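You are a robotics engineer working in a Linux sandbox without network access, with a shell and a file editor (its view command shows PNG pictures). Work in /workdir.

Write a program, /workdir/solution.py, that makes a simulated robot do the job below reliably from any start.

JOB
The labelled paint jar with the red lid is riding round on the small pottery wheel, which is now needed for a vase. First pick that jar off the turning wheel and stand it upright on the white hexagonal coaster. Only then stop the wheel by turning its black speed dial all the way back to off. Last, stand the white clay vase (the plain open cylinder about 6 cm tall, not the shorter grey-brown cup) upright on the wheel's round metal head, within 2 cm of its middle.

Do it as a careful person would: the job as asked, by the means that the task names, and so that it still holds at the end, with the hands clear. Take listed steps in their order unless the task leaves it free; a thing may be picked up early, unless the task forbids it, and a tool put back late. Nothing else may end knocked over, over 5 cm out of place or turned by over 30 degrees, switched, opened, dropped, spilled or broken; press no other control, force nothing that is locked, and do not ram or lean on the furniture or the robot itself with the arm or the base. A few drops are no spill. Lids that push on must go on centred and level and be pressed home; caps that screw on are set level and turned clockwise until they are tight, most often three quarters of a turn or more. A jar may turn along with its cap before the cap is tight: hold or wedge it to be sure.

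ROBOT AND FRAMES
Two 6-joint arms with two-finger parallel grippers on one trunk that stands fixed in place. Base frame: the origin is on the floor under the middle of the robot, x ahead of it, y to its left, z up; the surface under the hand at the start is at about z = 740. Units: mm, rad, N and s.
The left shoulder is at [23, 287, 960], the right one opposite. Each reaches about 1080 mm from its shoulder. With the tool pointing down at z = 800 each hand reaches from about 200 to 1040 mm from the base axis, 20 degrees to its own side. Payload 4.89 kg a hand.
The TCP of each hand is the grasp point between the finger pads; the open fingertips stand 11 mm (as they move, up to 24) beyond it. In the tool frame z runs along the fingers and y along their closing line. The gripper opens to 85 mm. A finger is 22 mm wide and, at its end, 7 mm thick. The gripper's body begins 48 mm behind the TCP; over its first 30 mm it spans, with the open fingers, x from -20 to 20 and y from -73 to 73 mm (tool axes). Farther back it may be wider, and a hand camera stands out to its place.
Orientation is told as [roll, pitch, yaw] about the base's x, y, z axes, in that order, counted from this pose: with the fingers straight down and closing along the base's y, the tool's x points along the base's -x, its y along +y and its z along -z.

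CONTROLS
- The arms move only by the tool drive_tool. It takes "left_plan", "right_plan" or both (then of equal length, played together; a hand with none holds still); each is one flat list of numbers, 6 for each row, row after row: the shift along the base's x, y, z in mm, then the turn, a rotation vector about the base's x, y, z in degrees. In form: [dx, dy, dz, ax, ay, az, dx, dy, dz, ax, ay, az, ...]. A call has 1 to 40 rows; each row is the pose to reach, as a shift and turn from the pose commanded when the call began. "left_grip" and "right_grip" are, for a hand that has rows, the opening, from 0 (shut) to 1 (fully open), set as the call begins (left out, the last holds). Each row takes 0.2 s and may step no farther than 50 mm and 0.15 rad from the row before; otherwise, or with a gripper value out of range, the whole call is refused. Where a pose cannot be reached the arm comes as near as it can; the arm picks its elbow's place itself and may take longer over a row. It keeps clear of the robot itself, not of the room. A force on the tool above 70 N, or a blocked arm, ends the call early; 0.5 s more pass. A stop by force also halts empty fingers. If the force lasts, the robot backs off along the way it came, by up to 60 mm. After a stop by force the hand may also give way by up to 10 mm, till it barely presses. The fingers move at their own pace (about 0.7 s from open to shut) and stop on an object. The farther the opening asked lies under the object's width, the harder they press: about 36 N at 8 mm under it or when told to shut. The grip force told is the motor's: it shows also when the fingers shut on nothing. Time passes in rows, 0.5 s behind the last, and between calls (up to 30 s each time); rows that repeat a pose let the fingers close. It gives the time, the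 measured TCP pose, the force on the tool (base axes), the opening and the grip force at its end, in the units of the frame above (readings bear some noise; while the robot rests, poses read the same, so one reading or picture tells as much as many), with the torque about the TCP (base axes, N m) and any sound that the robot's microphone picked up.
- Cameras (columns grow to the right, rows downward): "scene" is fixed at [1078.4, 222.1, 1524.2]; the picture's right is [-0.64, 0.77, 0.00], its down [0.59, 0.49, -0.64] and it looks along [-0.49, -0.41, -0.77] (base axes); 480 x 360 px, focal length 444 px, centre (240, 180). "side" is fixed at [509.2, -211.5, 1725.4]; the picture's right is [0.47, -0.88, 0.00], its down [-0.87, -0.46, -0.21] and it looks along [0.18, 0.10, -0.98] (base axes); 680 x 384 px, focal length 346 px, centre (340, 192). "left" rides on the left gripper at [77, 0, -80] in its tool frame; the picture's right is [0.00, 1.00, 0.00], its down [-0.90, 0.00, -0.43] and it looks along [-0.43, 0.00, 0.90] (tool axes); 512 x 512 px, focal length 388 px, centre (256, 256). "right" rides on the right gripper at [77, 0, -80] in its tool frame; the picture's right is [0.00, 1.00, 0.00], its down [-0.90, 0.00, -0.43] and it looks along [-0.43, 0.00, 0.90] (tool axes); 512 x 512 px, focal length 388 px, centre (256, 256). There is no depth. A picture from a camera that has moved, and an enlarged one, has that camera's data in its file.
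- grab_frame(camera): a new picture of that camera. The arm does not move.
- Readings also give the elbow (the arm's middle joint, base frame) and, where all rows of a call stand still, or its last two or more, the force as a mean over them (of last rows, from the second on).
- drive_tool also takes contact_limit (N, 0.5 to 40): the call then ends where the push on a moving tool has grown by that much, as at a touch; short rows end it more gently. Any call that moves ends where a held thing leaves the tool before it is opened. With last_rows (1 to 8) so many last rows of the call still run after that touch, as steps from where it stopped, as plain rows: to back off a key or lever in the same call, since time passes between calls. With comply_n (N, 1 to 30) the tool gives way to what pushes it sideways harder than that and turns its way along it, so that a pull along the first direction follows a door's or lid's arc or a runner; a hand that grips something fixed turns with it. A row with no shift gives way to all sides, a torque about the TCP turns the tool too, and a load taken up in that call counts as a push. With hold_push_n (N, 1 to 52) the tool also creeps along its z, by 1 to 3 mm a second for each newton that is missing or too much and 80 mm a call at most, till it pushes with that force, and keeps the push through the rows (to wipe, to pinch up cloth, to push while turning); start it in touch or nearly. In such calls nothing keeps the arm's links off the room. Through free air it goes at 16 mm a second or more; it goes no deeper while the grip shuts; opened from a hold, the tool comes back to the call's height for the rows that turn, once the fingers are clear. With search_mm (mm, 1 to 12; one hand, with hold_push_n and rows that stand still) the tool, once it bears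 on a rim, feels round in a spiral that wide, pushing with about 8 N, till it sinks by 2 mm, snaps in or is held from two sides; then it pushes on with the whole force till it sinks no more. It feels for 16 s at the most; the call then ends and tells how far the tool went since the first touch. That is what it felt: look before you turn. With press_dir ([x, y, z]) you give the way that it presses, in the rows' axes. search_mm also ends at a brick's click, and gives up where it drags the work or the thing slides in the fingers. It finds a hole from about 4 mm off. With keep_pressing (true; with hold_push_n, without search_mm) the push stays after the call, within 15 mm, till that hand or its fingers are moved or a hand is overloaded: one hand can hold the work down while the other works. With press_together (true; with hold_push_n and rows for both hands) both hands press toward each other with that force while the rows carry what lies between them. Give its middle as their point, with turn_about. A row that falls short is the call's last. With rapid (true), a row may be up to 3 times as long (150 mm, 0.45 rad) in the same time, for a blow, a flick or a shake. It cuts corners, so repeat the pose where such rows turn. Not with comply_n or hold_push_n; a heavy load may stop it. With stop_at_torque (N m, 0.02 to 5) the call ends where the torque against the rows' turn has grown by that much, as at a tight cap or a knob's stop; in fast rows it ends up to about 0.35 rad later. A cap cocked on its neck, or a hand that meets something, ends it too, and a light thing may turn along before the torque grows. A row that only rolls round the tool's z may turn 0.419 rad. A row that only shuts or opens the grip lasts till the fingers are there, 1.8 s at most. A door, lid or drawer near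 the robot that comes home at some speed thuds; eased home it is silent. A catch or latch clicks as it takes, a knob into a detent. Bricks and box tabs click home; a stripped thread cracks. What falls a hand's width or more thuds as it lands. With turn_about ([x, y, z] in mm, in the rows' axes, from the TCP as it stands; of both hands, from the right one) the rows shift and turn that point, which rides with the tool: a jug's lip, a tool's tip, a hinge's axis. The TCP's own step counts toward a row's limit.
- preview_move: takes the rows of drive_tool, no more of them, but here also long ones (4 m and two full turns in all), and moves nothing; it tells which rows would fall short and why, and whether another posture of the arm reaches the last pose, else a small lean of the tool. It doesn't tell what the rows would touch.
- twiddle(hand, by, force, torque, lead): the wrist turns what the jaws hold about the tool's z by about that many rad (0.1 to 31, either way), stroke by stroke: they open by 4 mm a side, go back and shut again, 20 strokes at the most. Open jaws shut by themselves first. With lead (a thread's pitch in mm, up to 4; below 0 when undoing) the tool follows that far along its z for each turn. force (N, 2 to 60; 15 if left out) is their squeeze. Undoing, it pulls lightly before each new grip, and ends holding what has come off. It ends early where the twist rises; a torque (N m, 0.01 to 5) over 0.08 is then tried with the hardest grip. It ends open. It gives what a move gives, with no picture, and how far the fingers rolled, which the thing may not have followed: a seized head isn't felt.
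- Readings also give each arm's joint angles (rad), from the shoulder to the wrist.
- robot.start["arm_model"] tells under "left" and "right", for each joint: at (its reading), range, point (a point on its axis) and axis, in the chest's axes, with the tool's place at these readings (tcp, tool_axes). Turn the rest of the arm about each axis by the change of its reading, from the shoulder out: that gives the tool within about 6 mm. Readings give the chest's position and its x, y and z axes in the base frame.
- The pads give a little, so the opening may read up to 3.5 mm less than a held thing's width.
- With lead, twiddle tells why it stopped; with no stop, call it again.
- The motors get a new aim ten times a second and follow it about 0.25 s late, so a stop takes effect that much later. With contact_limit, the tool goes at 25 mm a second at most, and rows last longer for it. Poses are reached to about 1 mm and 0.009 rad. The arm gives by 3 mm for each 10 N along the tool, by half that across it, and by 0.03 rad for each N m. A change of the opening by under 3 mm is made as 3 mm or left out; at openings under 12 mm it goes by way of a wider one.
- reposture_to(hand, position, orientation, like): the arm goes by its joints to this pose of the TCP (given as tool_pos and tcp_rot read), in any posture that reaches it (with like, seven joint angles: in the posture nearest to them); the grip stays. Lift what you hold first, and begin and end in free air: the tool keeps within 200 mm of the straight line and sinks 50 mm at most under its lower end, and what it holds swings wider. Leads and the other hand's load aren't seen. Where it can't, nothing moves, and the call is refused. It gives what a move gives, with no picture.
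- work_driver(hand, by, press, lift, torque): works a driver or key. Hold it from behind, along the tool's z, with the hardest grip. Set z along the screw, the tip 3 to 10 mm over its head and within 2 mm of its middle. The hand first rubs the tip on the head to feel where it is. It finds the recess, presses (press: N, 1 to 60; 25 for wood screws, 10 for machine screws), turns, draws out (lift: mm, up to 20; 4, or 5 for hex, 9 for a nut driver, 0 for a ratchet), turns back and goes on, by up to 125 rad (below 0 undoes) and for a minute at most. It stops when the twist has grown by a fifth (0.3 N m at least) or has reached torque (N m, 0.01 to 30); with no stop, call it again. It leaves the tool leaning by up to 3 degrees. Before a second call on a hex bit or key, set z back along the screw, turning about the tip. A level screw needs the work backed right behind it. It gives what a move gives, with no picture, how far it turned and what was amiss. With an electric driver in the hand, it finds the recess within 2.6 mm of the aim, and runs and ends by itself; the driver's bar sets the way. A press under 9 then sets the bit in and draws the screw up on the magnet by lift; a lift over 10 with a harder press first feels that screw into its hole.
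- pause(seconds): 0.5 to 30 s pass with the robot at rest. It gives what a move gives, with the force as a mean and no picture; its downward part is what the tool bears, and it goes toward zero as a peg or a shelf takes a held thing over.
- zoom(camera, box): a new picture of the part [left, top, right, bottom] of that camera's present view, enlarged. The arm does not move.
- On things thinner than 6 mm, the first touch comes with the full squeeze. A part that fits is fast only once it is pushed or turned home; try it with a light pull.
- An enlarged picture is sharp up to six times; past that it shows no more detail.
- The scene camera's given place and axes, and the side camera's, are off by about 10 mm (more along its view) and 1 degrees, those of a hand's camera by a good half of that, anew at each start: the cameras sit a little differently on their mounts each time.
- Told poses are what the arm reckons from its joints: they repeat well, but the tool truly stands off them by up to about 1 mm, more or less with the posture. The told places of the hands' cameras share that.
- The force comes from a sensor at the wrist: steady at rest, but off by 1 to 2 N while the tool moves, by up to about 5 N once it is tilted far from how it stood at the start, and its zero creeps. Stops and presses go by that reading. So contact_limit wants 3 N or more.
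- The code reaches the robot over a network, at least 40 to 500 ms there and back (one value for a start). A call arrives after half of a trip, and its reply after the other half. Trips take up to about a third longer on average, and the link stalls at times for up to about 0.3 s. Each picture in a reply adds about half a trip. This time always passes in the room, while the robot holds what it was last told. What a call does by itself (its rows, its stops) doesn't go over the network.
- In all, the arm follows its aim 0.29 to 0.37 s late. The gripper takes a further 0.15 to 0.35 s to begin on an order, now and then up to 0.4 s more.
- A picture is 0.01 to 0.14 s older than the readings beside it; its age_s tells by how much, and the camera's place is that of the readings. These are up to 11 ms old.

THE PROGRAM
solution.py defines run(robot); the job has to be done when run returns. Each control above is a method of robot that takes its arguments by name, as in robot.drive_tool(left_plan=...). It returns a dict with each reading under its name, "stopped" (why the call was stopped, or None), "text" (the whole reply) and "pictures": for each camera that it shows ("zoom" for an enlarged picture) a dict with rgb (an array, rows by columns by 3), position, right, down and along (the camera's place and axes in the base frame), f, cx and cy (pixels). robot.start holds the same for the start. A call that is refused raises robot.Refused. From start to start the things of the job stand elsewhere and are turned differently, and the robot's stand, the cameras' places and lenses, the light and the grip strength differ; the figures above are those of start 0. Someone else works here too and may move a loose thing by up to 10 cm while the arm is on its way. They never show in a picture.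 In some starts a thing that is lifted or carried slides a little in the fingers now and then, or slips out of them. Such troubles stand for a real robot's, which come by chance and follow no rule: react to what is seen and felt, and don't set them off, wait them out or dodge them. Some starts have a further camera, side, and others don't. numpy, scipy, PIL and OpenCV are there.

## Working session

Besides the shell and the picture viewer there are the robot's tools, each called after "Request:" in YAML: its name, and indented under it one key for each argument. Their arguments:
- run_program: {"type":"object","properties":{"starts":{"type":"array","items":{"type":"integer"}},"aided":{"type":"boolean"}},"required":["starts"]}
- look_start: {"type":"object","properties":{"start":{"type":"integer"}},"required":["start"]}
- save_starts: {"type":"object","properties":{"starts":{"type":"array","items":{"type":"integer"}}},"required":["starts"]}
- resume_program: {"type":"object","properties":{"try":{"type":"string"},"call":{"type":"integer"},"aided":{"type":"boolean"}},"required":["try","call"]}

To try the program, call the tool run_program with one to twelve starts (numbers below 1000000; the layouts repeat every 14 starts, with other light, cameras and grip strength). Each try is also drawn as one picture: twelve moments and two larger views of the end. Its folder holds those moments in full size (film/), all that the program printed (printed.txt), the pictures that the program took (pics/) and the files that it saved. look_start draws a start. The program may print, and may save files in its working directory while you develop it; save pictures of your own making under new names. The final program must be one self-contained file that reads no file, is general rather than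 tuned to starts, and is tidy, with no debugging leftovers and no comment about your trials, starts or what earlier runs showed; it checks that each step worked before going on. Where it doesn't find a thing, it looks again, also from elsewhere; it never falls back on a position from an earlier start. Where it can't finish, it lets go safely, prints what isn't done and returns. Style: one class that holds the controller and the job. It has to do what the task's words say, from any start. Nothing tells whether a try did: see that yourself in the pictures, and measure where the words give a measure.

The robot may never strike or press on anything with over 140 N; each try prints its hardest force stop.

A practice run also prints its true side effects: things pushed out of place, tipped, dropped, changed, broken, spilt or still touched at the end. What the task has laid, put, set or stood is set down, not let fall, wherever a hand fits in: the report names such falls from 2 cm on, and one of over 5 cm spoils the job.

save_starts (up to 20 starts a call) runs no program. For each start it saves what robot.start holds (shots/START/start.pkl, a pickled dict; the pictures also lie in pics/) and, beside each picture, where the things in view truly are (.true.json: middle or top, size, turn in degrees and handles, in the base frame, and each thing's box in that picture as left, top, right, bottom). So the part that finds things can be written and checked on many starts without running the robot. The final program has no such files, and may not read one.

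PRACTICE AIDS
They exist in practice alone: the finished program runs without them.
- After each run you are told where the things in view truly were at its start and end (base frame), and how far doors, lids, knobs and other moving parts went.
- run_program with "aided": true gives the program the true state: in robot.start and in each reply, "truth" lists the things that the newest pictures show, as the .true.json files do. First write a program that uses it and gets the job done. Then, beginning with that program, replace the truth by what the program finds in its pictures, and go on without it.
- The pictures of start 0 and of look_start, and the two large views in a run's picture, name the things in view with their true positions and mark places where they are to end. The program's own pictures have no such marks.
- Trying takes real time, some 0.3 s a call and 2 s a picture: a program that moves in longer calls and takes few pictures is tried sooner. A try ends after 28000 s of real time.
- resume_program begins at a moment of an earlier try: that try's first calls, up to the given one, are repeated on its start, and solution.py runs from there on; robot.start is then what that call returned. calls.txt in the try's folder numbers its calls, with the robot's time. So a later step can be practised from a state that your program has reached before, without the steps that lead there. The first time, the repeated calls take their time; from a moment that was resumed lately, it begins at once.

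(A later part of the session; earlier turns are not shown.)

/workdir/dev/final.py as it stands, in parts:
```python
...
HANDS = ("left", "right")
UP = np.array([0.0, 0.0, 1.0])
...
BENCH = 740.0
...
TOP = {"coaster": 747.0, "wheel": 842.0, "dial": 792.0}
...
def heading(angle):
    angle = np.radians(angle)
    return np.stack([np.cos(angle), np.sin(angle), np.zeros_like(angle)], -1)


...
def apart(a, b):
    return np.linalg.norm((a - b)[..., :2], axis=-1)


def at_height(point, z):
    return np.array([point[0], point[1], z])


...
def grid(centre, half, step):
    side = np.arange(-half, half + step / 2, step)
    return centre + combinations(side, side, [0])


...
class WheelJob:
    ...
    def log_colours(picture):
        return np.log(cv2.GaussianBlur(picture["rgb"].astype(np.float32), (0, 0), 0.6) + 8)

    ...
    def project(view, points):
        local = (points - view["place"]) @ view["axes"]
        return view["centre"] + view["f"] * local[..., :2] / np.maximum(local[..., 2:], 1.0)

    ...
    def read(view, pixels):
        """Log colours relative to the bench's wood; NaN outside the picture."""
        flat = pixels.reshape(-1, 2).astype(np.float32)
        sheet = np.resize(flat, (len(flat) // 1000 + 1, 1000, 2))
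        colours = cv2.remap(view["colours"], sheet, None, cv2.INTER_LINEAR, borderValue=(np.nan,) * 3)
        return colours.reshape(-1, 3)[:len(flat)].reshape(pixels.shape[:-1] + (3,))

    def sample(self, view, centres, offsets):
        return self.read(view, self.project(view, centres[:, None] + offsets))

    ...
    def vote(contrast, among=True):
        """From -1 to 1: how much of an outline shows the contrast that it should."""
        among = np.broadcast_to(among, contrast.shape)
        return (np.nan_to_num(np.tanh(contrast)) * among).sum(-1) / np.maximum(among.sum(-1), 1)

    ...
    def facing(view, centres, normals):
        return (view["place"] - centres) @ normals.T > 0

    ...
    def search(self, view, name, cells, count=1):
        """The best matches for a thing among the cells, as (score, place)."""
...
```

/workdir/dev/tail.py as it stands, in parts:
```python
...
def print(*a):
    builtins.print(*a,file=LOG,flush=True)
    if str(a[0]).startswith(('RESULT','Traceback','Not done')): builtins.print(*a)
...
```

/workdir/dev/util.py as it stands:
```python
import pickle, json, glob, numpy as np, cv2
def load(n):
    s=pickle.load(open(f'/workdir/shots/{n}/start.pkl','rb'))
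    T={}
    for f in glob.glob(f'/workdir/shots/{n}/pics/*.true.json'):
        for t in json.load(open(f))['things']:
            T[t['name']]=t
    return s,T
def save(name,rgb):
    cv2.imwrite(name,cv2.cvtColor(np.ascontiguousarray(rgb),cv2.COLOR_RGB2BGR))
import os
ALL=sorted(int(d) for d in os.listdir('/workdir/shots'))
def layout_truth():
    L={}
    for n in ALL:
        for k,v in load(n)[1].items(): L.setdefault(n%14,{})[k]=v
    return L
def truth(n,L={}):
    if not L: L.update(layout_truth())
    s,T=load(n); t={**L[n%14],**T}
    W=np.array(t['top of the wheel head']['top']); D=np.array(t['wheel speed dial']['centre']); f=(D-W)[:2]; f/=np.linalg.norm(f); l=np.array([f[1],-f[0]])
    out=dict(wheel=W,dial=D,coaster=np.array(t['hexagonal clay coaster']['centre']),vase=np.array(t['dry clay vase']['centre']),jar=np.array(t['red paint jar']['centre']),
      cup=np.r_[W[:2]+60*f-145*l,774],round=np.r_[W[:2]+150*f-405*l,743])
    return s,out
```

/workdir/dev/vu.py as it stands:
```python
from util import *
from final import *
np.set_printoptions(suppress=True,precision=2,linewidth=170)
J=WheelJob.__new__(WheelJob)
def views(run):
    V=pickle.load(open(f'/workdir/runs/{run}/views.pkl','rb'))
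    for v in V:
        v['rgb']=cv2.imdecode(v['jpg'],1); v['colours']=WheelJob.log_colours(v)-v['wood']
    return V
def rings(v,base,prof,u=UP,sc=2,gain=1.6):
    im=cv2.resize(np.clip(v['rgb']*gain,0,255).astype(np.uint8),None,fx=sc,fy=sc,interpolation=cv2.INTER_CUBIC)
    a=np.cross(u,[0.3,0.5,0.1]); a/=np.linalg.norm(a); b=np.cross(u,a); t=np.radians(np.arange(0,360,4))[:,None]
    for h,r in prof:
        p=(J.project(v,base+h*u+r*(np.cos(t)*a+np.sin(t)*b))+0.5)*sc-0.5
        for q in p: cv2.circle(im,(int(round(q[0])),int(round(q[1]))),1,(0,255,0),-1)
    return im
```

```bash
cd /workdir/dev; cat > t_mouth.py <<'EOF'
from t_ly import *
def mouth(view,top,axis):
    out = heading(np.arange(0, 360, 20.0))[:, :2] @ np.stack([UP, np.cross(axis, UP)])
    rim, hole = (J.sample(view, grid(top,2,1.0), radius * out) for radius in (20.8, 14))
    return J.vote((rim - hole).mean(-1) / 0.2-0.3).max()
for r in ['012_start14','012_start16','012_start19','012_start24','012_start25']:
    line=r[-2:]
    for v in views(r):
        if 'lying' not in v or v['lying'][0]!='vase': continue
        name,az,T=v['lying']; c=np.array(T[N[name]]['centre']); ax=heading(az)
        f=(v['place']-c)@ax/np.linalg.norm(v['place']-c); s=np.sign(f)
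        line+=' | facing %+.2f mouth %.2f'%(f,mouth(v,c+s*31.5*ax,ax))
    print(line)
EOF
python t_mouth.py
cat > t_sure.py <<'EOF'
from vu import *
import glob,sys
from multiprocessing import Pool
N={'jar':'red paint jar','vase':'dry clay vase','coaster':'hexagonal clay coaster'}
def peaks(v,name,cells,count=3):
    score=getattr(J,'score_'+name); px=J.project(v,cells); cells=cells[((px>0)&(px<512)).all(1)]
    if not len(cells): return []
    sc=np.concatenate([score(v,p,3.2) for p in np.array_split(cells,len(cells)//4000+1)]); out=[]
    for _ in range(count):
        pk=cells[sc.argmax()]; sc[apart(cells,pk)<35]=-1; near=grid(pk,4.5,.5); a,b=score(v,near,3.2),score(v,near,1.5); i=(a+b).argmax()
        out.append((a.max(),(a+b).max()/2,near[i]))
    return out
def one(r):
    res=[]
    for v in views(r):
        if v['camera'] not in HANDS or v['rgb'].shape[0]!=512 or v.get('f',0)>500 or 'truth' not in v: continue
        for name in ('coaster','vase'):
            if N[name] not in v['truth']: continue
            t=v['truth'][N[name]]; c=np.array(t['centre']); z=747 if name=='coaster' else 803
            ax=v['axes'][:,2]; mid=v['place']+ax*min((z-v['place'][2])/ax[2],400)
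            asked=any(s[0]==name for s in v['searches'])
            for a,b,p in peaks(v,name,grid(at_height(mid,z),200,3.0)):
                res.append((name,apart(p,c)<8,a,b,r,v['id'],p[:2].round(),asked,apart(p,c)))
    return res
if __name__=='__main__':
    R=sum(Pool(4).map(one,[r.split('/')[-1] for r in glob.glob('../runs/012_*')+glob.glob('../runs/01[01]_*')]),[])
    for name in ('coaster','vase'):
        T=[x for x in R if x[0]==name and x[1]]; F=[x for x in R if x[0]==name and not x[1]]
        print(name,len(T),'true asked',sorted((round(x[2],2),round(x[3],2)) for x in T if x[7])[:8])
        print('  true all rough',np.percentile([x[2] for x in T],[5,10,25,50]),'both',np.percentile([x[3] for x in T],[5,10,25,50]))
        for k in (2,3): print('  false',[(round(float(x[2]),2),round(float(x[3]),2),x[4][-2:],x[5],x[6].tolist(),round(x[8])) for x in sorted(F,key=lambda x:-x[k])[:5]])
EOF
nproc; time python t_sure.py | sed 's/np.float32//g; s/np.float64//g'
```

```text
14 | facing -0.02 mouth -0.47 | facing +0.07 mouth -0.11 | facing -0.66 mouth 0.13 | facing -0.11 mouth 0.06 | facing -0.09 mouth -0.17 | facing +0.70 mouth 0.94
16 | facing -0.06 mouth -0.10 | facing -0.11 mouth -0.03 | facing -0.65 mouth 0.00 | facing -0.07 mouth -0.01 | facing -0.04 mouth -0.14 | facing +0.61 mouth 0.88
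19 | facing -0.12 mouth -0.17 | facing +0.01 mouth 0.17 | facing -0.67 mouth -0.11 | facing +0.07 mouth 0.29 | facing -0.04 mouth -0.17 | facing +0.70 mouth 0.84
24 | facing -0.00 mouth 0.06 | facing -0.00 mouth 0.17 | facing -0.68 mouth 0.24 | facing +0.01 mouth 0.00 | facing -0.03 mouth 0.26 | facing +0.70 mouth 0.97
25 | facing +0.26 mouth 0.00 | facing +0.27 mouth 0.66 | facing -0.39 mouth 0.00 | facing +0.32 mouth 0.00 | facing +0.25 mouth 0.41 | facing +0.67 mouth 0.80
2multiprocessing.pool.RemoteTraceback: 
"""
Traceback (most recent call last):
  File "/workdir/dev/t_sure.py", line 23, in one
    res.append((name,apart(p,c)<8,a,b,r,v['id'],p[:2].round(),asked,apart(p,c)))
                                        ~^^^^^^
KeyError: 'id'
"""

The above exception was the direct cause of the following exception:

Traceback (most recent call last):
  File "/workdir/dev/t_sure.py", line 26, in <module>
    R=sum(Pool(4).map(one,[r.split('/')[-1] for r in glob.glob('../runs/012_*')+glob.glob('../runs/01[01]_*')]),[])
          ~~~~~~~~~~~^^^^^^^^^^^^^^^^^^^^^^^^^^^^^^^^^^^^^^^^^^^^^^^^^^^^^^^^^^^^^^^^^^^^^^^^^^^^^^^^^^^^^^^^^^
KeyError: 'id'

real	0m2.983s
user	0m4.771s
sys	0m0.751s
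```

```bash
cd /workdir/dev; python - <<'EOF'
s=open('t_sure.py').read()
s=s.replace("for v in views(r):\n","V=views(r)\n    for k,v in enumerate(V):\n        v['id']=k\n        if 'truth' not in v:\n            v['truth']={N[s[0]]:dict(centre=s[4]) for w in V[:k+1] for s in w['searches'] if s[0] in N and s[4] is not None}\n")
s=s.replace("glob.glob('../runs/01[01]_*')","glob.glob('../runs/00[89]_*')").replace("Pool(4)","Pool(2)")
open('t_sure.py','w').write(s)
EOF
time python t_sure.py | sed 's/np.float32//g; s/np.float64//g'
```

```text
coaster 108 true asked [((0.52), (0.49)), ((0.52), (0.52)), ((0.52), (0.52)), ((0.57), (0.56)), ((0.59), (0.5)), ((0.63), (0.61)), ((0.63), (0.64)), ((0.7), (0.61))]
  true all rough [0.55 0.63 0.98 0.99] both [0.54 0.61 0.96 0.99]
  false [(1.0, 1.0, '25', 1, [511.0, -57.0], 12), (0.99, 0.99, '14', 1, [545.0, -200.0], 8), (0.99, 0.94, 't0', 16, [584.0, -330.0], 144), (0.99, 0.99, 't4', 0, [753.0, 217.0], 9), (0.99, 0.98, '18', 0, [769.0, 215.0], 10)]
  false [(1.0, 1.0, '25', 1, [511.0, -57.0], 12), (0.99, 0.99, 't4', 0, [753.0, 217.0], 9), (0.99, 0.99, '14', 1, [545.0, -200.0], 8), (0.99, 0.98, '18', 0, [769.0, 215.0], 10), (0.99, 0.94, 't0', 16, [584.0, -330.0], 144)]
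vase 100 true asked [((0.81), (0.81)), ((0.91), (0.87)), ((0.93), (0.9)), ((0.95), (0.91)), ((0.95), (0.92)), ((0.98), (0.93)), ((0.98), (0.94)), ((0.98), (0.97))]
  true all rough [0.57 0.69 0.98 1.  ] both [0.57 0.65 0.96 1.  ]
  false [(1.0, 1.0, '16', 0, [479.0, 607.0], 10), (1.0, 1.0, '18', 0, [709.0, 75.0], 9), (1.0, 1.0, '12', 0, [898.0, 218.0], 13), (1.0, 1.0, '19', 0, [319.0, 628.0], 9), (0.99, 0.98, 't0', 16, [704.0, -87.0], 10)]
  false [(1.0, 1.0, '16', 0, [479.0, 607.0], 10), (1.0, 1.0, '18', 0, [709.0, 75.0], 9), (1.0, 1.0, '19', 0, [319.0, 628.0], 9), (1.0, 1.0, '12', 0, [898.0, 218.0], 13), (0.99, 0.99, 't8', 0, [835.0, 355.0], 14)]
real	1m45.410s
user	3m4.866s
sys	0m11.346s
```

```bash
cd /workdir/dev; cat > t_hex.py <<'EOF'
from vu import *
import glob,sys,re
from multiprocessing import Pool
def score(view, centres, margin, wide, stepf):
    scores = []
    for turn in np.arange(0, 60, stepf * margin):
        sides = np.repeat(np.arange(0, 360, 60.0), 3) + turn
        out = heading(sides)
        edge = 33.5 * out + np.tile([-wide, 0, wide], 6)[:, None] * heading(sides + 90)
        foot = (TOP["coaster"] - BENCH) * J.facing(view, centres, out)[..., None] * UP
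        step = J.sample(view, centres, edge - margin * out) - J.sample(view, centres, edge + margin * out - foot)
        seen = np.isfinite(step[..., 0])
        whiter = np.minimum(step[..., 2] / 0.12, (step[..., 2] - step[..., 0]) / 0.08)
        scores.append(J.vote(whiter, seen) * np.minimum(seen.mean(1) / 0.55, 1))
    return np.max(scores, 0)
VAR=[(13,1.5,3),(16.5,1.5,3),(16.5,1.0,3),(17.5,1.2,2.5)]
def one(r):
    res=[]; V=views(r); T={}
    txt=open(f'../runs/{r}/log.txt').read()
    for v in V:
        for s in v['searches']:
            if s[4] is not None and s[0] in('coaster','wheel'): T.setdefault(s[0],s[4])
    W=T['wheel']; rd=W+(np.array([-150,-405,0]) if W[1]>400 else np.array([-393,-181,0]))
    for k,v in enumerate(V):
        if v['camera'] not in HANDS or v['f']>500 or k<4: continue
        for kind,c in (('hex',T['coaster']),('round',rd)):
            c=at_height(c,747); px=J.project(v,c)
            if not ((px>0)&(px<512)).all(): continue
            for mask in (0,1):
                w=v
                if mask: # cut off 40% as a picture edge would
                    col=v['colours'].copy(); col[:,:max(int(J.project(v,c)[0]-8*v['f']/np.linalg.norm(c-v['place'])),0)]=np.nan; w=dict(v,colours=col)
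                cells=grid(c,9,3.0); pk=cells[score(w,cells,3.2,13,3).argmax()]; near=grid(pk,4.5,.5)
                res.append((kind,mask,r,k,[round(float(((score(w,near,3.2,a,3)+score(w,near,m,a,f))/2).max()),2) for a,m,f in VAR]))
    return res
if __name__=='__main__':
    R=sum(Pool(2).map(one,[r.split('/')[-1] for r in glob.glob('../runs/012_*')+glob.glob('../runs/00[89]_*')]),[])
    pickle.dump(R,open('hex.pkl','wb'))
    for mask in (0,1):
        H=np.array([x[4] for x in R if x[0]=='hex' and x[1]==mask and x[4][0]>0.8]); O=np.array([x[4] for x in R if x[0]=='round' and x[1]==mask])
        print('mask',mask,len(H),len(O)); print(' hex  0/5/25/50%\n',np.percentile(H,[0,5,25,50],axis=0)); print(' round top\n',np.sort(O,0)[::-1][:3])
EOF
time python t_hex.py; grep -A12 '"round clay coaster"' ../start0/pics/000_scene.true.json | tr -d ' \n' | head -c 300
```

```text
mask 0 89 33
 hex  0/5/25/50%
 [[0.81 0.76 0.75 0.75]
 [0.88 0.87 0.86 0.86]
 [0.99 0.98 0.96 0.97]
 [0.99 0.99 0.98 0.99]]
 round top
 [[0.98 0.96 0.92 0.93]
 [0.95 0.95 0.92 0.93]
 [0.91 0.92 0.88 0.9 ]]
mask 1 82 33
 hex  0/5/25/50%
 [[0.82 0.85 0.8  0.8 ]
 [0.94 0.93 0.92 0.91]
 [0.98 0.98 0.96 0.97]
 [0.99 0.99 0.98 0.99]]
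 round top
 [[0.98 0.96 0.93 0.94]
 [0.98 0.96 0.93 0.94]
 [0.98 0.96 0.92 0.93]]
real	0m20.669s
user	0m39.429s
sys	0m0.765s
grep: ../start0/pics/000_scene.true.json: No such file or directory
```

```bash
cd /workdir/dev; cat > t_hex2.py <<'EOF'
from vu import *
R=pickle.load(open('hex.pkl','rb')); O=sorted([x for x in R if x[0]=='round' and x[1]==0],key=lambda x:-x[4][0])
print([(x[2][-3:],x[3],x[4]) for x in O[:8]], np.median([x[4] for x in O],0))
ims=[]
for x in O[:4]:
    V=views(x[2]); v=V[x[3]]; W=[s[4] for u in V for s in u['searches'] if s[0]=='wheel' and s[4] is not None][0]
    rd=at_height(W+(np.array([-150,-405,0]) if W[1]>400 else np.array([-393,-181,0])),747)
    im=rings(v,rd,[(0,33.5),(0,38.7)],sc=1,gain=1.3); ims.append(im[...,::-1])
cv2.imwrite('m.png',np.hstack(ims))
EOF
python t_hex2.py; grep -rh -A8 '"round clay coaster"' ../shots/0/pics/*scene.true.json | tr -d ' \n' | head -c 300
```

```text
[('t10', 7, [0.98, 0.95, 0.92, 0.93]), ('t19', 7, [0.95, 0.96, 0.92, 0.93]), ('rt6', 14, [0.91, 0.92, 0.88, 0.9]), ('t24', 7, [0.9, 0.9, 0.87, 0.9]), ('rt1', 7, [0.89, 0.9, 0.86, 0.88]), ('rt5', 7, [0.88, 0.91, 0.87, 0.89]), ('t19', 18, [0.85, 0.86, 0.82, 0.83]), ('rt0', 27, [0.83, 0.83, 0.79, 0.81])] [0.68 0.75 0.72 0.75]
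{"time_s":0.0,"things":[{"name":"redpaintjar","centre":[989.0,-147.0,872.0],"size":[54.0,54.0,60.0],"yaw":35.0,"tilt":0,"foot_top_z":[842.0,902.0],"box":[99,293,138,328]},{"name":"hexagonalclaycoaster","centre":[541.0,-193.0,743.0],"size":[76.0,67.0,7.0],"yaw":-72.0,"tilt":0,"foot_top_z":[740.0,747.
```

View /workdir/dev/m.png

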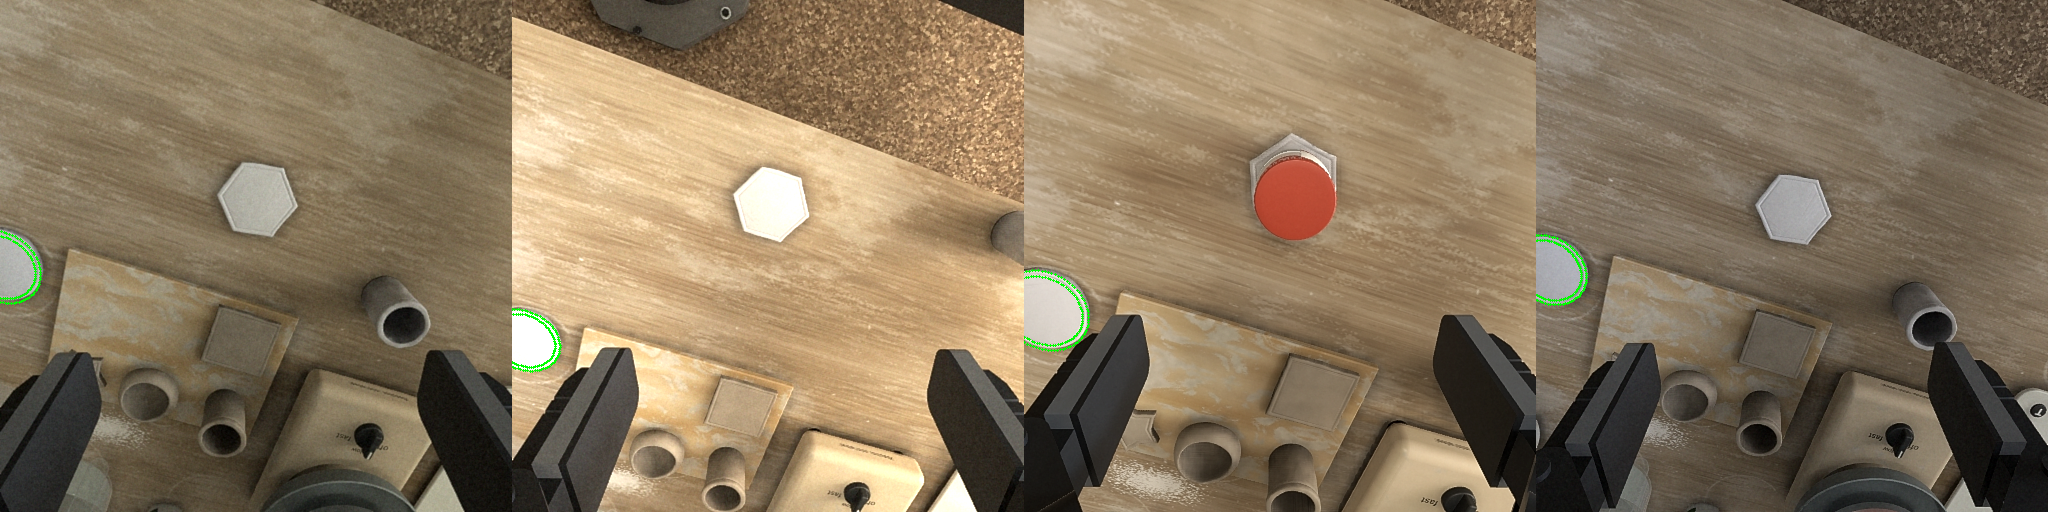

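```bash
cd /workdir; python - <<'EOF'
import glob,re,collections
C=collections.Counter(); ex=[]
for r in sorted(glob.glob('runs/01[67]_*')+glob.glob('runs/00[89]_*')):
    L=open(r+'/log.txt').read().split('\n')
    for i,l in enumerate(L):
        if 'stop_at_torque' in l:
            now=None
            for m in L[i+1:i+8]:
                if 'wheel speed dial' in m: now=float(m.split('now')[1])
                if m.startswith(('turn_dial','read_dial')): break
            st=re.search(r'stopped in row (\d+)',l); rows=re.search(r'rows=(\d+)',l).group(1)
            C[(None if now is None else round(now), 'stop' if st else 'ran')]+=1
            if now and now>1: ex.append(r[5:]+l[:210])
print(C); print('\n'.join(ex[:6]))
EOF
grep -h -A3 "stop_at_torque" runs/017_start18/log.txt | head -8 | cut -c1-240
for r in runs/012_* runs/008_start13 runs/009_start9; do sed -n '/^pick jar/,/= pick/p' $r/log.txt | grep -m1 "search wheel" | cut -c1-100; done
```

```text
Counter({(0, 'ran'): 145, (0, 'stop'): 30, (27, 'stop'): 1})
009_start9  #65 t=144.4 l rows=21 {'stop_at_torque': 0.3} -> [913.   30.2 818.4 -12.   52.5] F [3.2 1.6 0. ] T [0.01, 0.41, -0.11] open 7.9 39.8 stopped in row 10 (left hand): the torque grew by the amount asked 
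  #21 t=86.8 l rows=21 {'stop_at_torque': 0.3} -> [878.  -17.5 819.3  16.   52.4] F [-1.3 -1.1  1.4] T [0.16, 0.13, 0.09] open 8.1 38.5 stopped in row 21 (left hand): the torque grew by the amount asked heard: click
      TRUTH orbit 0.0
      TRUTH wheel speed dial [902. -11. 794.] tilt None now -0.0
  #22 t=88.4 l rows=2 {'left_grip': 0.18} -> [878.  -17.5 819.3  16.4  52.4] F [-0.5 -0.9  1.6] T [0.01, 0.13, 0.09] open 14.8 0.1  
--
  #57 t=211.7 l rows=21 {'stop_at_torque': 0.3} -> [878.5 -17.6 819.4  17.   52.3] F [-2.9  1.8  1.7] T [0.17, 0.08, -0.31] open 8.1 39.3  heard: click
      TRUTH orbit 1.4
      TRUTH wheel speed dial [902. -11. 794.] tilt None now -0.0
    search wheel z 842 [(0.72, [974.5, -156.8]), (0.47, [1007.1, -165.8])] err [-1.5 -1.8]
    search wheel z 842 [(0.73, [700.5, 580.1]), (0.45, [753.3, 638.1])] err [0.5 0.1]
    search wheel z 842 [(0.78, [975.3, -85.6]), (0.48, [1011.3, -98.4])] err [-0.7 -0.6]
    search wheel z 842 [(0.78, [750.1, 581.4]), (0.53, [833.4, 590.7])] err [0.1 1.4]
    search wheel z 842 [(0.79, [975.1, -84.2]), (0.43, [1014.2, -98.6])] err [-0.9  0.8]
    search wheel z 842 [(0.73, [973.8, -84.0]), (0.51, [1017.8, -99.6])] err [-2.2  1. ]
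    search wheel z 842 [(0.84, [1046.1, -85.5]), (0.45, [1049.0, -20.7])] err [-0.9 -0.5]
    search wheel z 842 [(0.84, [1011.7, -49.9]), (0.46, [1058.4, -87.7])] err [ 0.7 -0.9]
```

```bash
cd /workdir; ls; ls dev; wc -l dev/final.py; cat dev/final.py | sed -n 1,420p
```

```text
dev
pics
runs
shots
solution.py
start0
ba.py
base.py
build.sh
c.txt
cal.pkl
crops.py
ev.py
exp1.py
exp20.py
exp21.py
exp22.py
exp23.py
exp24.py
exp25.py
fcal.py
fcal2.py
final.py
final_v1.py
fing.py
geo.py
geo2.py
geo3.py
held.py
held2.py
hex.pkl
kin.py
m.png
m2.png
mont.py
mount.py
mounts.pkl
patch.py
per.py
show.sh
side.py
side2.py
sim2d.py
t_cal.py
t_det.py
t_f1.py
t_f2.py
t_f3.py
t_f4.py
t_hex.py
t_hex2.py
t_ly.py
t_mouth.py
t_sure.py
t_vase.py
t_vase2.py
tail.py
tr.py
tr2.py
util.py
v.txt
vase_c.pkl
vu.py
769 dev/final.py
"""Move the paint jar from the turning wheel to the hexagonal coaster, stop the wheel, stand the vase on it.

Lengths are in mm and angles in degrees. A pose is [x, y, z, azimuth, tilt]: the fingers close along a level line
and lean forward from the vertical by the tilt, toward the azimuth. A thing's place is the middle of its top.
"""
import cv2
import numpy as np
from scipy.optimize import least_squares
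from scipy.spatial.transform import Rotation

HANDS = ("left", "right")
UP = np.array([0.0, 0.0, 1.0])
FINGERS_DOWN = np.diag([-1.0, 1.0, -1.0])
FULL_OPENING = 85.0
LENS_PLACE = np.array([77.0, 0.0, -80.0])
LENS_AXES = Rotation.from_euler("zy", [90, -25.47], degrees=True).as_matrix()

BENCH = 740.0
CROSSING_HEIGHT = 960.0
SURVEY_HEIGHT, SURVEY_RADIUS = 1030.0, 780.0
TOP = {"coaster": 747.0, "wheel": 842.0, "dial": 792.0}
HEIGHT = {"jar": 63.4, "vase": 63.0}
RADIUS = {"jar": 27.0, "vase": 24.0, "coaster": 38.0, "wheel": 60.1, "dial": 15.0}
PROFILE = {"jar": ([0, 13.4, 24, 55, 59.5], [25.5, 25.7, 27, 27, 25.2]),  # depths under the top, radii there
           "vase": ([0, 4, 55, 62.5], [22.5, 23.3, 22.5, 21.3])}
PAN_RADIUS, PAN_TOP = 86.7, 833.5
HOUSING_TOP = 786.0
DIAL_DISTANCE, DIAL_BAR_TOP = 105.0, 805.5
DIAL_OFF = 60.0
GRIP_DEPTH = {"jar": 27.0, "vase": 22.0}
LEAST_TILT = {"jar": 30.0, "vase": 0.0}
HOVER = dict(back=40.0, up=70.0)
CARRY_HEIGHT = 925.0
TRIES = 8
SURE = {"jar": 0.88, "vase": 0.8, "coaster": 0.92, "wheel": 0.68, "dial": 0.8, "held jar": 0.6, "lying": 0.7}


class Unfinished(Exception):
    """A step could not be done."""


def heading(angle):
    angle = np.radians(angle)
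    return np.stack([np.cos(angle), np.sin(angle), np.zeros_like(angle)], -1)


def bearing(vector):
    return np.degrees(np.arctan2(vector[..., 1], vector[..., 0]))


def wrap(angle):
    return (angle + 180) % 360 - 180


def apart(a, b):
    return np.linalg.norm((a - b)[..., :2], axis=-1)


def at_height(point, z):
    return np.array([point[0], point[1], z])


def combinations(*values):
    return np.stack(np.meshgrid(*values, indexing="ij"), -1).reshape(-1, len(values)).astype(float)


def grid(centre, half, step):
    side = np.arange(-half, half + step / 2, step)
    return centre + combinations(side, side, [0])


def tool_axes(poses):
    angles = np.asarray(poses)[..., [4, 3]] * [-1, 1]
    return Rotation.from_euler("yz", angles, degrees=True).as_matrix() @ FINGERS_DOWN


def shifted(poses, back=0.0, up=0.0):
    poses = np.array(poses, float)
    poses[..., :3] += up * UP - back * heading(poses[..., 3])
    return poses


def redness(colours):
    red, green, blue = np.moveaxis(colours, -1, 0)
    return np.minimum(red - green, red - 2 * green + blue)


def whiteness(colours):
    red, _, blue = np.median(np.nan_to_num(colours), axis=1).T
    return np.clip(3.6 * (blue - red) + 0.9 * blue, 0, 1)


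class WheelJob:
    def __init__(self, robot):
        self.robot = robot
        self.state = robot.start
        self.arms = {hand: self.measure_arm(hand) for hand in HANDS}
        self.mounts = {hand: (LENS_PLACE, LENS_AXES, 0.0) for hand in HANDS}
        self.wood = {camera: np.median(self.log_colours(picture), axis=(0, 1))
                     for camera, picture in robot.start["pictures"].items()}
        for hand in HANDS:
            self.calibrate(hand, robot.start["pictures"][hand])
        self.overviews = [self.make_view(*item) for item in robot.start["pictures"].items()]
        self.places = {}
        self.hand = None
        self.held = None
        self.astray = None
        self.lying = None

    # ---- Reach and clearance ----

    def measure_arm(self, hand):
        model = self.robot.start["arm_model"][hand]
        chest = np.array(self.robot.start["chest position"])
        points, axes, tcp = model["point"] + chest, np.array(model["axis"]), model["tcp"] + chest
        links = np.cross([points[3] - points[1], points[4] - points[3]], axes[1])
        return dict(base=at_height(points[0], points[1, 2]), span=np.linalg.norm(links, axis=1).sum(),
                    offset=(points[5] - points[0]) @ axes[1], wrist=abs((tcp - points[4]) @ axes[5]),
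                    tool=np.linalg.norm(np.cross(tcp - points[5], axes[5])))

    def outward(self, hand, point):
        """The azimuth at which the arm stretches straight toward a point."""
        arm = self.arms[hand]
        sine = arm["offset"] / np.maximum(apart(point, arm["base"]), abs(arm["offset"]))
        return bearing(point - arm["base"]) - np.degrees(np.arcsin(sine))

    def slack(self, hand, poses):
        """How far the poses lie inside the arm's reach."""
        arm = self.arms[hand]
        along = tool_axes(poses)[..., 2]
        wrist = poses[..., :3] - arm["tool"] * along
        across = heading(self.outward(hand, wrist) + 90)
        link = np.cross(along, across)
        link *= arm["wrist"] / np.linalg.norm(link, axis=-1, keepdims=True)
        stretch = np.linalg.norm(wrist - link - arm["offset"] * across - arm["base"], axis=-1)
        return np.minimum(arm["span"] - stretch, apart(wrist, arm["base"]) - 260)

    @staticmethod
    def fingertip(opening):
        return np.sqrt(57.5 ** 2 - (opening / 2 - 5.7) ** 2) - 33

    def hull(self, poses, opening):
        """Points on the outside of the fingers, the gripper and its camera."""
        tip, half = self.fingertip(opening), opening / 2
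        edges = [((11, half, tip), (11, half, tip - 37)), ((11, half + 7, tip), (13, half + 14, tip - 7)),
                 ((13, half + 14, tip - 7), (14, half + 32, tip - 48)), ((20, 0, -50), (20, half + 20, -50)),
                 ((20, half + 30, -50), (20, 73, -95)), ((38, 0, -95), (27, 27, -95))]
        points = np.vstack([np.linspace(a, b, 4) for a, b in edges])
        points = np.vstack([points, points * [-1, 1, 1], np.linspace((40, 15, -95), (86, 15, -84), 4), [(97, 15, -107)]])
        points = np.vstack([points, points * [1, -1, 1]])
        return poses[..., None, :3] + points @ np.swapaxes(tool_axes(poses), -1, -2)

    def gaps(self, poses, opening, but):
        """The gaps between the hand and the bench and each known thing, taken as an upright cylinder or cone."""
        points = self.hull(poses, opening)
        shapes = [(place, RADIUS[name], DIAL_BAR_TOP if name == "dial" else place[2], 0)
                  for name, place in self.places.items() if name != but]
        if "dial" in self.places:
            wheel, dial = self.places["wheel"], self.places["dial"]
            shapes += [(wheel, PAN_RADIUS, PAN_TOP, 0.3)]
            shapes += [(dial + shift * np.cross(self.front(dial), UP), 46, HOUSING_TOP, 0) for shift in (-40, 0, 40)]
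        gaps = [points[..., 2] - BENCH]
        for centre, radius, top, flare in shapes:
            above = points[..., 2] - top
            beside = apart(points, centre) - radius - flare * np.minimum(above, 0)
            outside = np.hypot(np.maximum(beside, 0), np.maximum(above, 0))
            gaps.append(outside + np.minimum(np.maximum(beside, above), 0))
        return np.min(gaps, -1)

    def strain(self, hand, stages, opening, but):
        """A cost for each choice of a run of poses: infinite where one is out of reach or touches something."""
        slack = np.min([self.slack(hand, poses) for poses in stages], 0)
        gaps = np.min([self.gaps(poses, opening, but) for poses in stages], 0)
        twist = np.abs(wrap(stages[0][:, 3] - self.outward(hand, stages[0][:, :3])))
        cost = np.abs(stages[0][:, 4]) + 0.15 * twist + 0.04 * np.maximum(35 - slack, 0) ** 2
        cost += 0.3 * (np.maximum(20 - gaps, 0) ** 2).sum(0) + (0 if hand == self.hand else 5)
        return np.where((slack > 6) & (gaps.min(0) > 1) & (twist < 100), cost, np.inf)

    # ---- Motion ----

    def frame(self, hand):
        turn = Rotation.from_euler("xyz", self.state[hand + "_tcp_rot"]).as_matrix()
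        return np.array(self.state[hand + "_tool_pos"]), turn @ FINGERS_DOWN

    def pose(self, hand):
        position, axes = self.frame(hand)
        azimuth = wrap(bearing(axes[:, 1]) - 90)
        return np.r_[position, azimuth, np.degrees(np.arctan2(axes[:, 2] @ heading(azimuth), -axes[2, 2]))]

    def opening(self, hand):
        return self.state[hand + "_opening"]

    def send(self, hand, rows, opening=None, **options):
        if opening is not None:
            options[hand + "_grip"] = float(np.clip(opening / FULL_OPENING, 0, 1))
        self.state = self.robot.drive_tool(**{hand + "_plan": np.ravel(rows).tolist()}, **options)
        return self.state["stopped"]

    def follow(self, hand, poses, **options):
        """Run through the poses, one to a row; gives the reason for a stop, or None."""
        for part in np.array_split(poses, (len(poses) - 1) // 40 + 1):
            position, axes = self.frame(hand)
            turns = Rotation.from_matrix(tool_axes(part) @ axes.T).as_rotvec(degrees=True)
            stopped = self.send(hand, np.hstack([part[:, :3] - position, turns]), **options)
            if stopped:
                return stopped
        return None

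    def move(self, hand, goals, step=40.0, **options):
        """Go from goal to goal in straight lines that bend toward the shoulder where the reach runs out."""
        poses, start = [], self.pose(hand)
        for goal in goals:
            way = goal - start
            rows = max(np.linalg.norm(way[:3]) / step, np.linalg.norm(way[3:]) / 7.5)
            if rows > 0.02:
                ramp = np.r_[0.5, np.ones(int(np.ceil(rows)) - 1), 0.5]
                poses.extend(start + way * np.cumsum(ramp)[:, None] / ramp.sum())
            start = goal
        poses = np.array(poses + [start])
        inward = heading(self.outward(hand, poses[:, :3]) + 180)
        for _ in range(100):
            tight = (self.slack(hand, poses) < 4) & (apart(poses[:, :3], self.arms[hand]["base"]) > 650)
            poses[tight, :3] += 2 * inward[tight]
        return self.follow(hand, poses, **options)

    def travel(self, hand, goal, **options):
        """Rise, cross over and come down to the goal."""
        start = self.pose(hand)
        height = max(CARRY_HEIGHT if self.held else CROSSING_HEIGHT, start[2], goal[2])
        stopped = self.move(hand, [shifted(start, up=height - start[2]), shifted(goal, up=height - goal[2]), goal], **options)
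        return not stopped and np.linalg.norm(self.pose(hand)[:3] - goal[:3]) < 5

    def set_opening(self, hand, opening, rows=2):
        self.send(hand, np.zeros((rows, 6)), opening=opening)

    def park(self, hand):
        side = 1 if hand == "left" else -1
        self.travel(hand, np.array([420.0, 480.0 * side, 1090.0, 0.0, 0.0]), opening=FULL_OPENING)

    def use(self, hand):
        """Get the other arm out of this one's way."""
        if hand != self.hand:
            self.park("left" if hand == "right" else "right")
            self.hand = hand

    # ---- Pictures ----

    @staticmethod
    def log_colours(picture):
        return np.log(cv2.GaussianBlur(picture["rgb"].astype(np.float32), (0, 0), 0.6) + 8)

    def make_view(self, camera, picture):
        view = dict(colours=self.log_colours(picture) - self.wood[camera], f=picture["f"],
                    centre=np.array([picture["cx"], picture["cy"]]) - 0.5)
        if camera not in HANDS:
            axes = np.column_stack([picture[axis] for axis in ("right", "down", "along")])
            return dict(view, place=np.array(picture["position"]), axes=axes)
        position, axes = self.frame(camera)
        lens_place, lens_axes, _ = self.mounts[camera]
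        return dict(view, place=position + axes @ lens_place, axes=axes @ lens_axes)

    def take_view(self, camera):
        self.state = self.robot.pause(seconds=0.5)
        picture = self.robot.grab_frame(camera=camera)["pictures"][camera]
        if camera in HANDS and self.opening(camera) > FULL_OPENING - 1:
            self.calibrate(camera, picture)
        return self.make_view(camera, picture)

    def take_close_view(self, hand, view, point, half):
        """An enlarged picture round a point of the hand's present view."""
        half = half * view["f"] / np.linalg.norm(point - view["place"])
        middle = np.clip(self.project(view, point), half, len(view["colours"]) - half)
        box = [int(edge) for edge in np.r_[middle - half, middle + half]]
        return self.make_view(hand, self.robot.zoom(camera=hand, box=box)["pictures"]["zoom"])

    def without(self, view, name):
        """The view with the part that a standing thing covers blanked out."""
        ring = self.places[name] + (RADIUS[name] + 1) * heading(np.arange(0, 360, 15.0))
        outline = cv2.convexHull(self.project(view, np.vstack([ring, ring - HEIGHT[name] * UP])).astype(np.int32))
        return dict(view, colours=cv2.fillConvexPoly(view["colours"].copy(), outline, (np.nan,) * 3))

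    @staticmethod
    def project(view, points):
        local = (points - view["place"]) @ view["axes"]
        return view["centre"] + view["f"] * local[..., :2] / np.maximum(local[..., 2:], 1.0)

    @staticmethod
    def read(view, pixels):
        """Log colours relative to the bench's wood; NaN outside the picture."""
        flat = pixels.reshape(-1, 2).astype(np.float32)
        sheet = np.resize(flat, (len(flat) // 1000 + 1, 1000, 2))
        colours = cv2.remap(view["colours"], sheet, None, cv2.INTER_LINEAR, borderValue=(np.nan,) * 3)
        return colours.reshape(-1, 3)[:len(flat)].reshape(pixels.shape[:-1] + (3,))

    def sample(self, view, centres, offsets):
        return self.read(view, self.project(view, centres[:, None] + offsets))

    @staticmethod
    def vote(contrast, among=True):
        """From -1 to 1: how much of an outline shows the contrast that it should."""
        among = np.broadcast_to(among, contrast.shape)
        return (np.nan_to_num(np.tanh(contrast)) * among).sum(-1) / np.maximum(among.sum(-1), 1)

    @staticmethod
    def facing(view, centres, normals):
        return (view["place"] - centres) @ normals.T > 0

    def calibrate(self, hand, picture):
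        """Find how the camera sits on its mount from the edges of the open fingers."""
        if self.mounts[hand][2] > 0.85:
            return
        edges = [((9.65, 43.8, 9.6), (9.65, 48.4, 9.6), 12), ((-6, 42.8, 11), (6, 42.8, 11), 14),
                 ((-11, 42.8, -23), (-11, 42.8, 4), 24), ((11, 49.45, 5), (11, 49.45, -24), 20),
                 ((11, 44.8, -26.4), (11, 48.4, -26.4), 6)]
        points = np.vstack([np.linspace(a, b, count) for a, b, count in edges])
        tangents = np.vstack([np.tile(np.subtract(b, a), (count, 1)) for a, b, count in edges])
        points, tangents = (np.vstack([half, half * [1, -1, 1]]) for half in (points, tangents))
        view = dict(self.make_view(hand, picture), place=LENS_PLACE, axes=LENS_AXES)

        def mounted(error):
            return dict(view, place=LENS_PLACE + error[:3],
                        axes=LENS_AXES @ Rotation.from_rotvec(error[3:], degrees=True).as_matrix())

        def outline(error):
            pixels, ahead = self.project(mounted(error), np.array([points, points + 0.1 * tangents]))
            normals = (ahead - pixels)[:, ::-1] * [1, -1]
            return pixels, normals / np.linalg.norm(normals, axis=1, keepdims=True)

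        shifts = combinations(*[np.arange(-21, 21.1, 1.5)] * 3)
        pixels, across = self.project(view, points[::2] - shifts[:, None]), 3.5 * outline(np.zeros(6))[1][::2]
        contrast = np.linalg.norm(self.read(view, pixels + across) - self.read(view, pixels - across), axis=-1)
        seen = np.isfinite(contrast)
        votes = self.vote(contrast / 0.5, seen) * (seen.mean(1) > 0.55)
        for _ in range(4):
            shift = shifts[votes.argmax()]
            votes[np.linalg.norm(shifts - shift, axis=1) < 3.5] = 0
            error, quality = self.fit_outline(view, outline, np.r_[shift, 0, 0, 0], np.repeat([6, 0.6], 3))
            if quality > self.mounts[hand][2]:
                self.mounts[hand] = (mounted(error)["place"], mounted(error)["axes"], quality)

    def fit_outline(self, view, outline, guess, spread):
        """Adjust an outline's parameters to the picture's edges; also gives the share of it that lies on them."""
        values = guess
        for reach in (7, 4, 3, 2):
            pixels, normals = outline(values)
            offsets = np.arange(-reach - 0.5, reach + 0.6, 0.25)
            profile = np.exp(self.read(view, pixels[:, None] + offsets[:, None] * normals[:, None]) / 2)
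            contrast = np.nan_to_num(np.linalg.norm(profile[:, 4:] - profile[:, :-4], axis=2))
            edges = pixels + offsets[contrast.argmax(1) + 2, None] * normals
            clear = contrast.max(1) > 0.025

            def misfit(trial):
                return ((outline(trial)[0] - edges) * normals).sum(1)[clear]

            values = least_squares(lambda trial: np.r_[misfit(trial), (trial - guess) / spread], values,
                                   loss="cauchy", f_scale=max(0.5, reach / 5)).x
        seen = np.isfinite(profile).all(axis=(1, 2)).sum()
        return values, (np.abs(misfit(values)) < 1).sum() / max(seen, 0.6 * len(pixels))

    # ---- What the things look like: each score samples a margin inside and outside the thing's outline ----

    def score_jar(self, view, centres, margin):
        out = heading(np.arange(0, 360, 18.0))
        inner = self.sample(view, centres, np.vstack([(25.7 - margin) * out, 10 * out[::4]]))
        outer = self.sample(view, centres, (25.7 + margin) * out)
        near = self.facing(view, centres, out)
        far_edge = self.vote((redness(inner[:, :20]) - redness(outer)) / 0.2, ~near)
        whole_edge = self.vote(np.abs(inner[:, :20] - outer).max(-1) / 0.2)
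        return 0.85 * np.minimum(self.vote(redness(inner) / 0.2), far_edge) + 0.15 * whole_edge

    def score_coaster(self, view, centres, margin):
        scores = []
        for turn in np.arange(0, 60, 3 * margin):
            sides = np.repeat(np.arange(0, 360, 60.0), 3) + turn
            out = heading(sides)
            edge = 33.5 * out + np.tile([-13, 0, 13], 6)[:, None] * heading(sides + 90)
            foot = (TOP["coaster"] - BENCH) * self.facing(view, centres, out)[..., None] * UP
            step = self.sample(view, centres, edge - margin * out) - self.sample(view, centres, edge + margin * out - foot)
            seen = np.isfinite(step[..., 0])
            whiter = np.minimum(step[..., 2] / 0.12, (step[..., 2] - step[..., 0]) / 0.08)
            scores.append(self.vote(whiter, seen) * np.minimum(seen.mean(1) / 0.55, 1))
        return np.max(scores, 0)

    def score_vase(self, view, centres, margin):
        out = heading(np.arange(0, 360, 20.0))
        rim = self.sample(view, centres, 20.8 * out)
        hole = self.sample(view, centres, (18.3 - margin) * out)
        outer = self.sample(view, centres, (23.5 + margin) * out)
        ring = self.vote((rim - hole).mean(-1) / 0.15)
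        far_edge = self.vote(np.abs(rim - outer).max(-1) / 0.12, ~self.facing(view, centres, out))
        return (0.75 * ring + 0.25 * far_edge) * whiteness(rim)

    def score_wheel(self, view, centres, margin):
        out = heading(np.arange(0, 360, 10.0))
        head, pan = (self.sample(view, centres, (radius - margin) * out + rise * UP)
                     - self.sample(view, centres, (radius + margin) * out + rise * UP)
                     for radius, rise in ((RADIUS["wheel"], 0), (PAN_RADIUS, PAN_TOP - TOP["wheel"])))
        return 0.6 * self.vote(head[..., 0] / 0.15) + 0.4 * self.vote(np.abs(pan).max(-1) / 0.15)

    def score_dial(self, view, centres, margin):
        out = heading(np.arange(0, 360, 10.0))
        near = self.facing(view, centres, out)
        foot = (TOP["dial"] - HOUSING_TOP) * near[..., None] * UP
        inner = self.sample(view, centres, (RADIUS["dial"] - margin) * out - foot)
        outer = self.sample(view, centres, (RADIUS["dial"] + margin) * out - foot)
        dark = self.vote(-self.sample(view, centres, 9 * out[::3])[..., 0] / 0.3)
        return 0.8 * self.vote((outer - inner)[..., 0] / 0.5, near | (out @ self.front(centres[0]) > 0)) + 0.2 * dark

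    @staticmethod
    def surface(view, name, tops, axis, angles, depths, swell=0.0):
        """Points on the side of the jar or the vase; angles count round its axis from where it faces the camera."""
        toward = np.cross(np.cross(axis, view["place"] - tops), axis)
        toward /= np.linalg.norm(toward, axis=1, keepdims=True)
        out = heading(angles)[..., :2] @ np.stack([toward, np.cross(axis, toward)], 1)
        return tops[:, None] + (np.interp(depths, *PROFILE[name]) + swell)[:, None] * out - depths[:, None] * axis

    def ring(self, view, name, tops, axis, depth):
        """The colours across the near side of the jar or the vase, at one depth under its top."""
        points = self.surface(view, name, tops, axis, np.linspace(-50, 50, 7), np.full(7, depth))
        return self.read(view, self.project(view, points))
```

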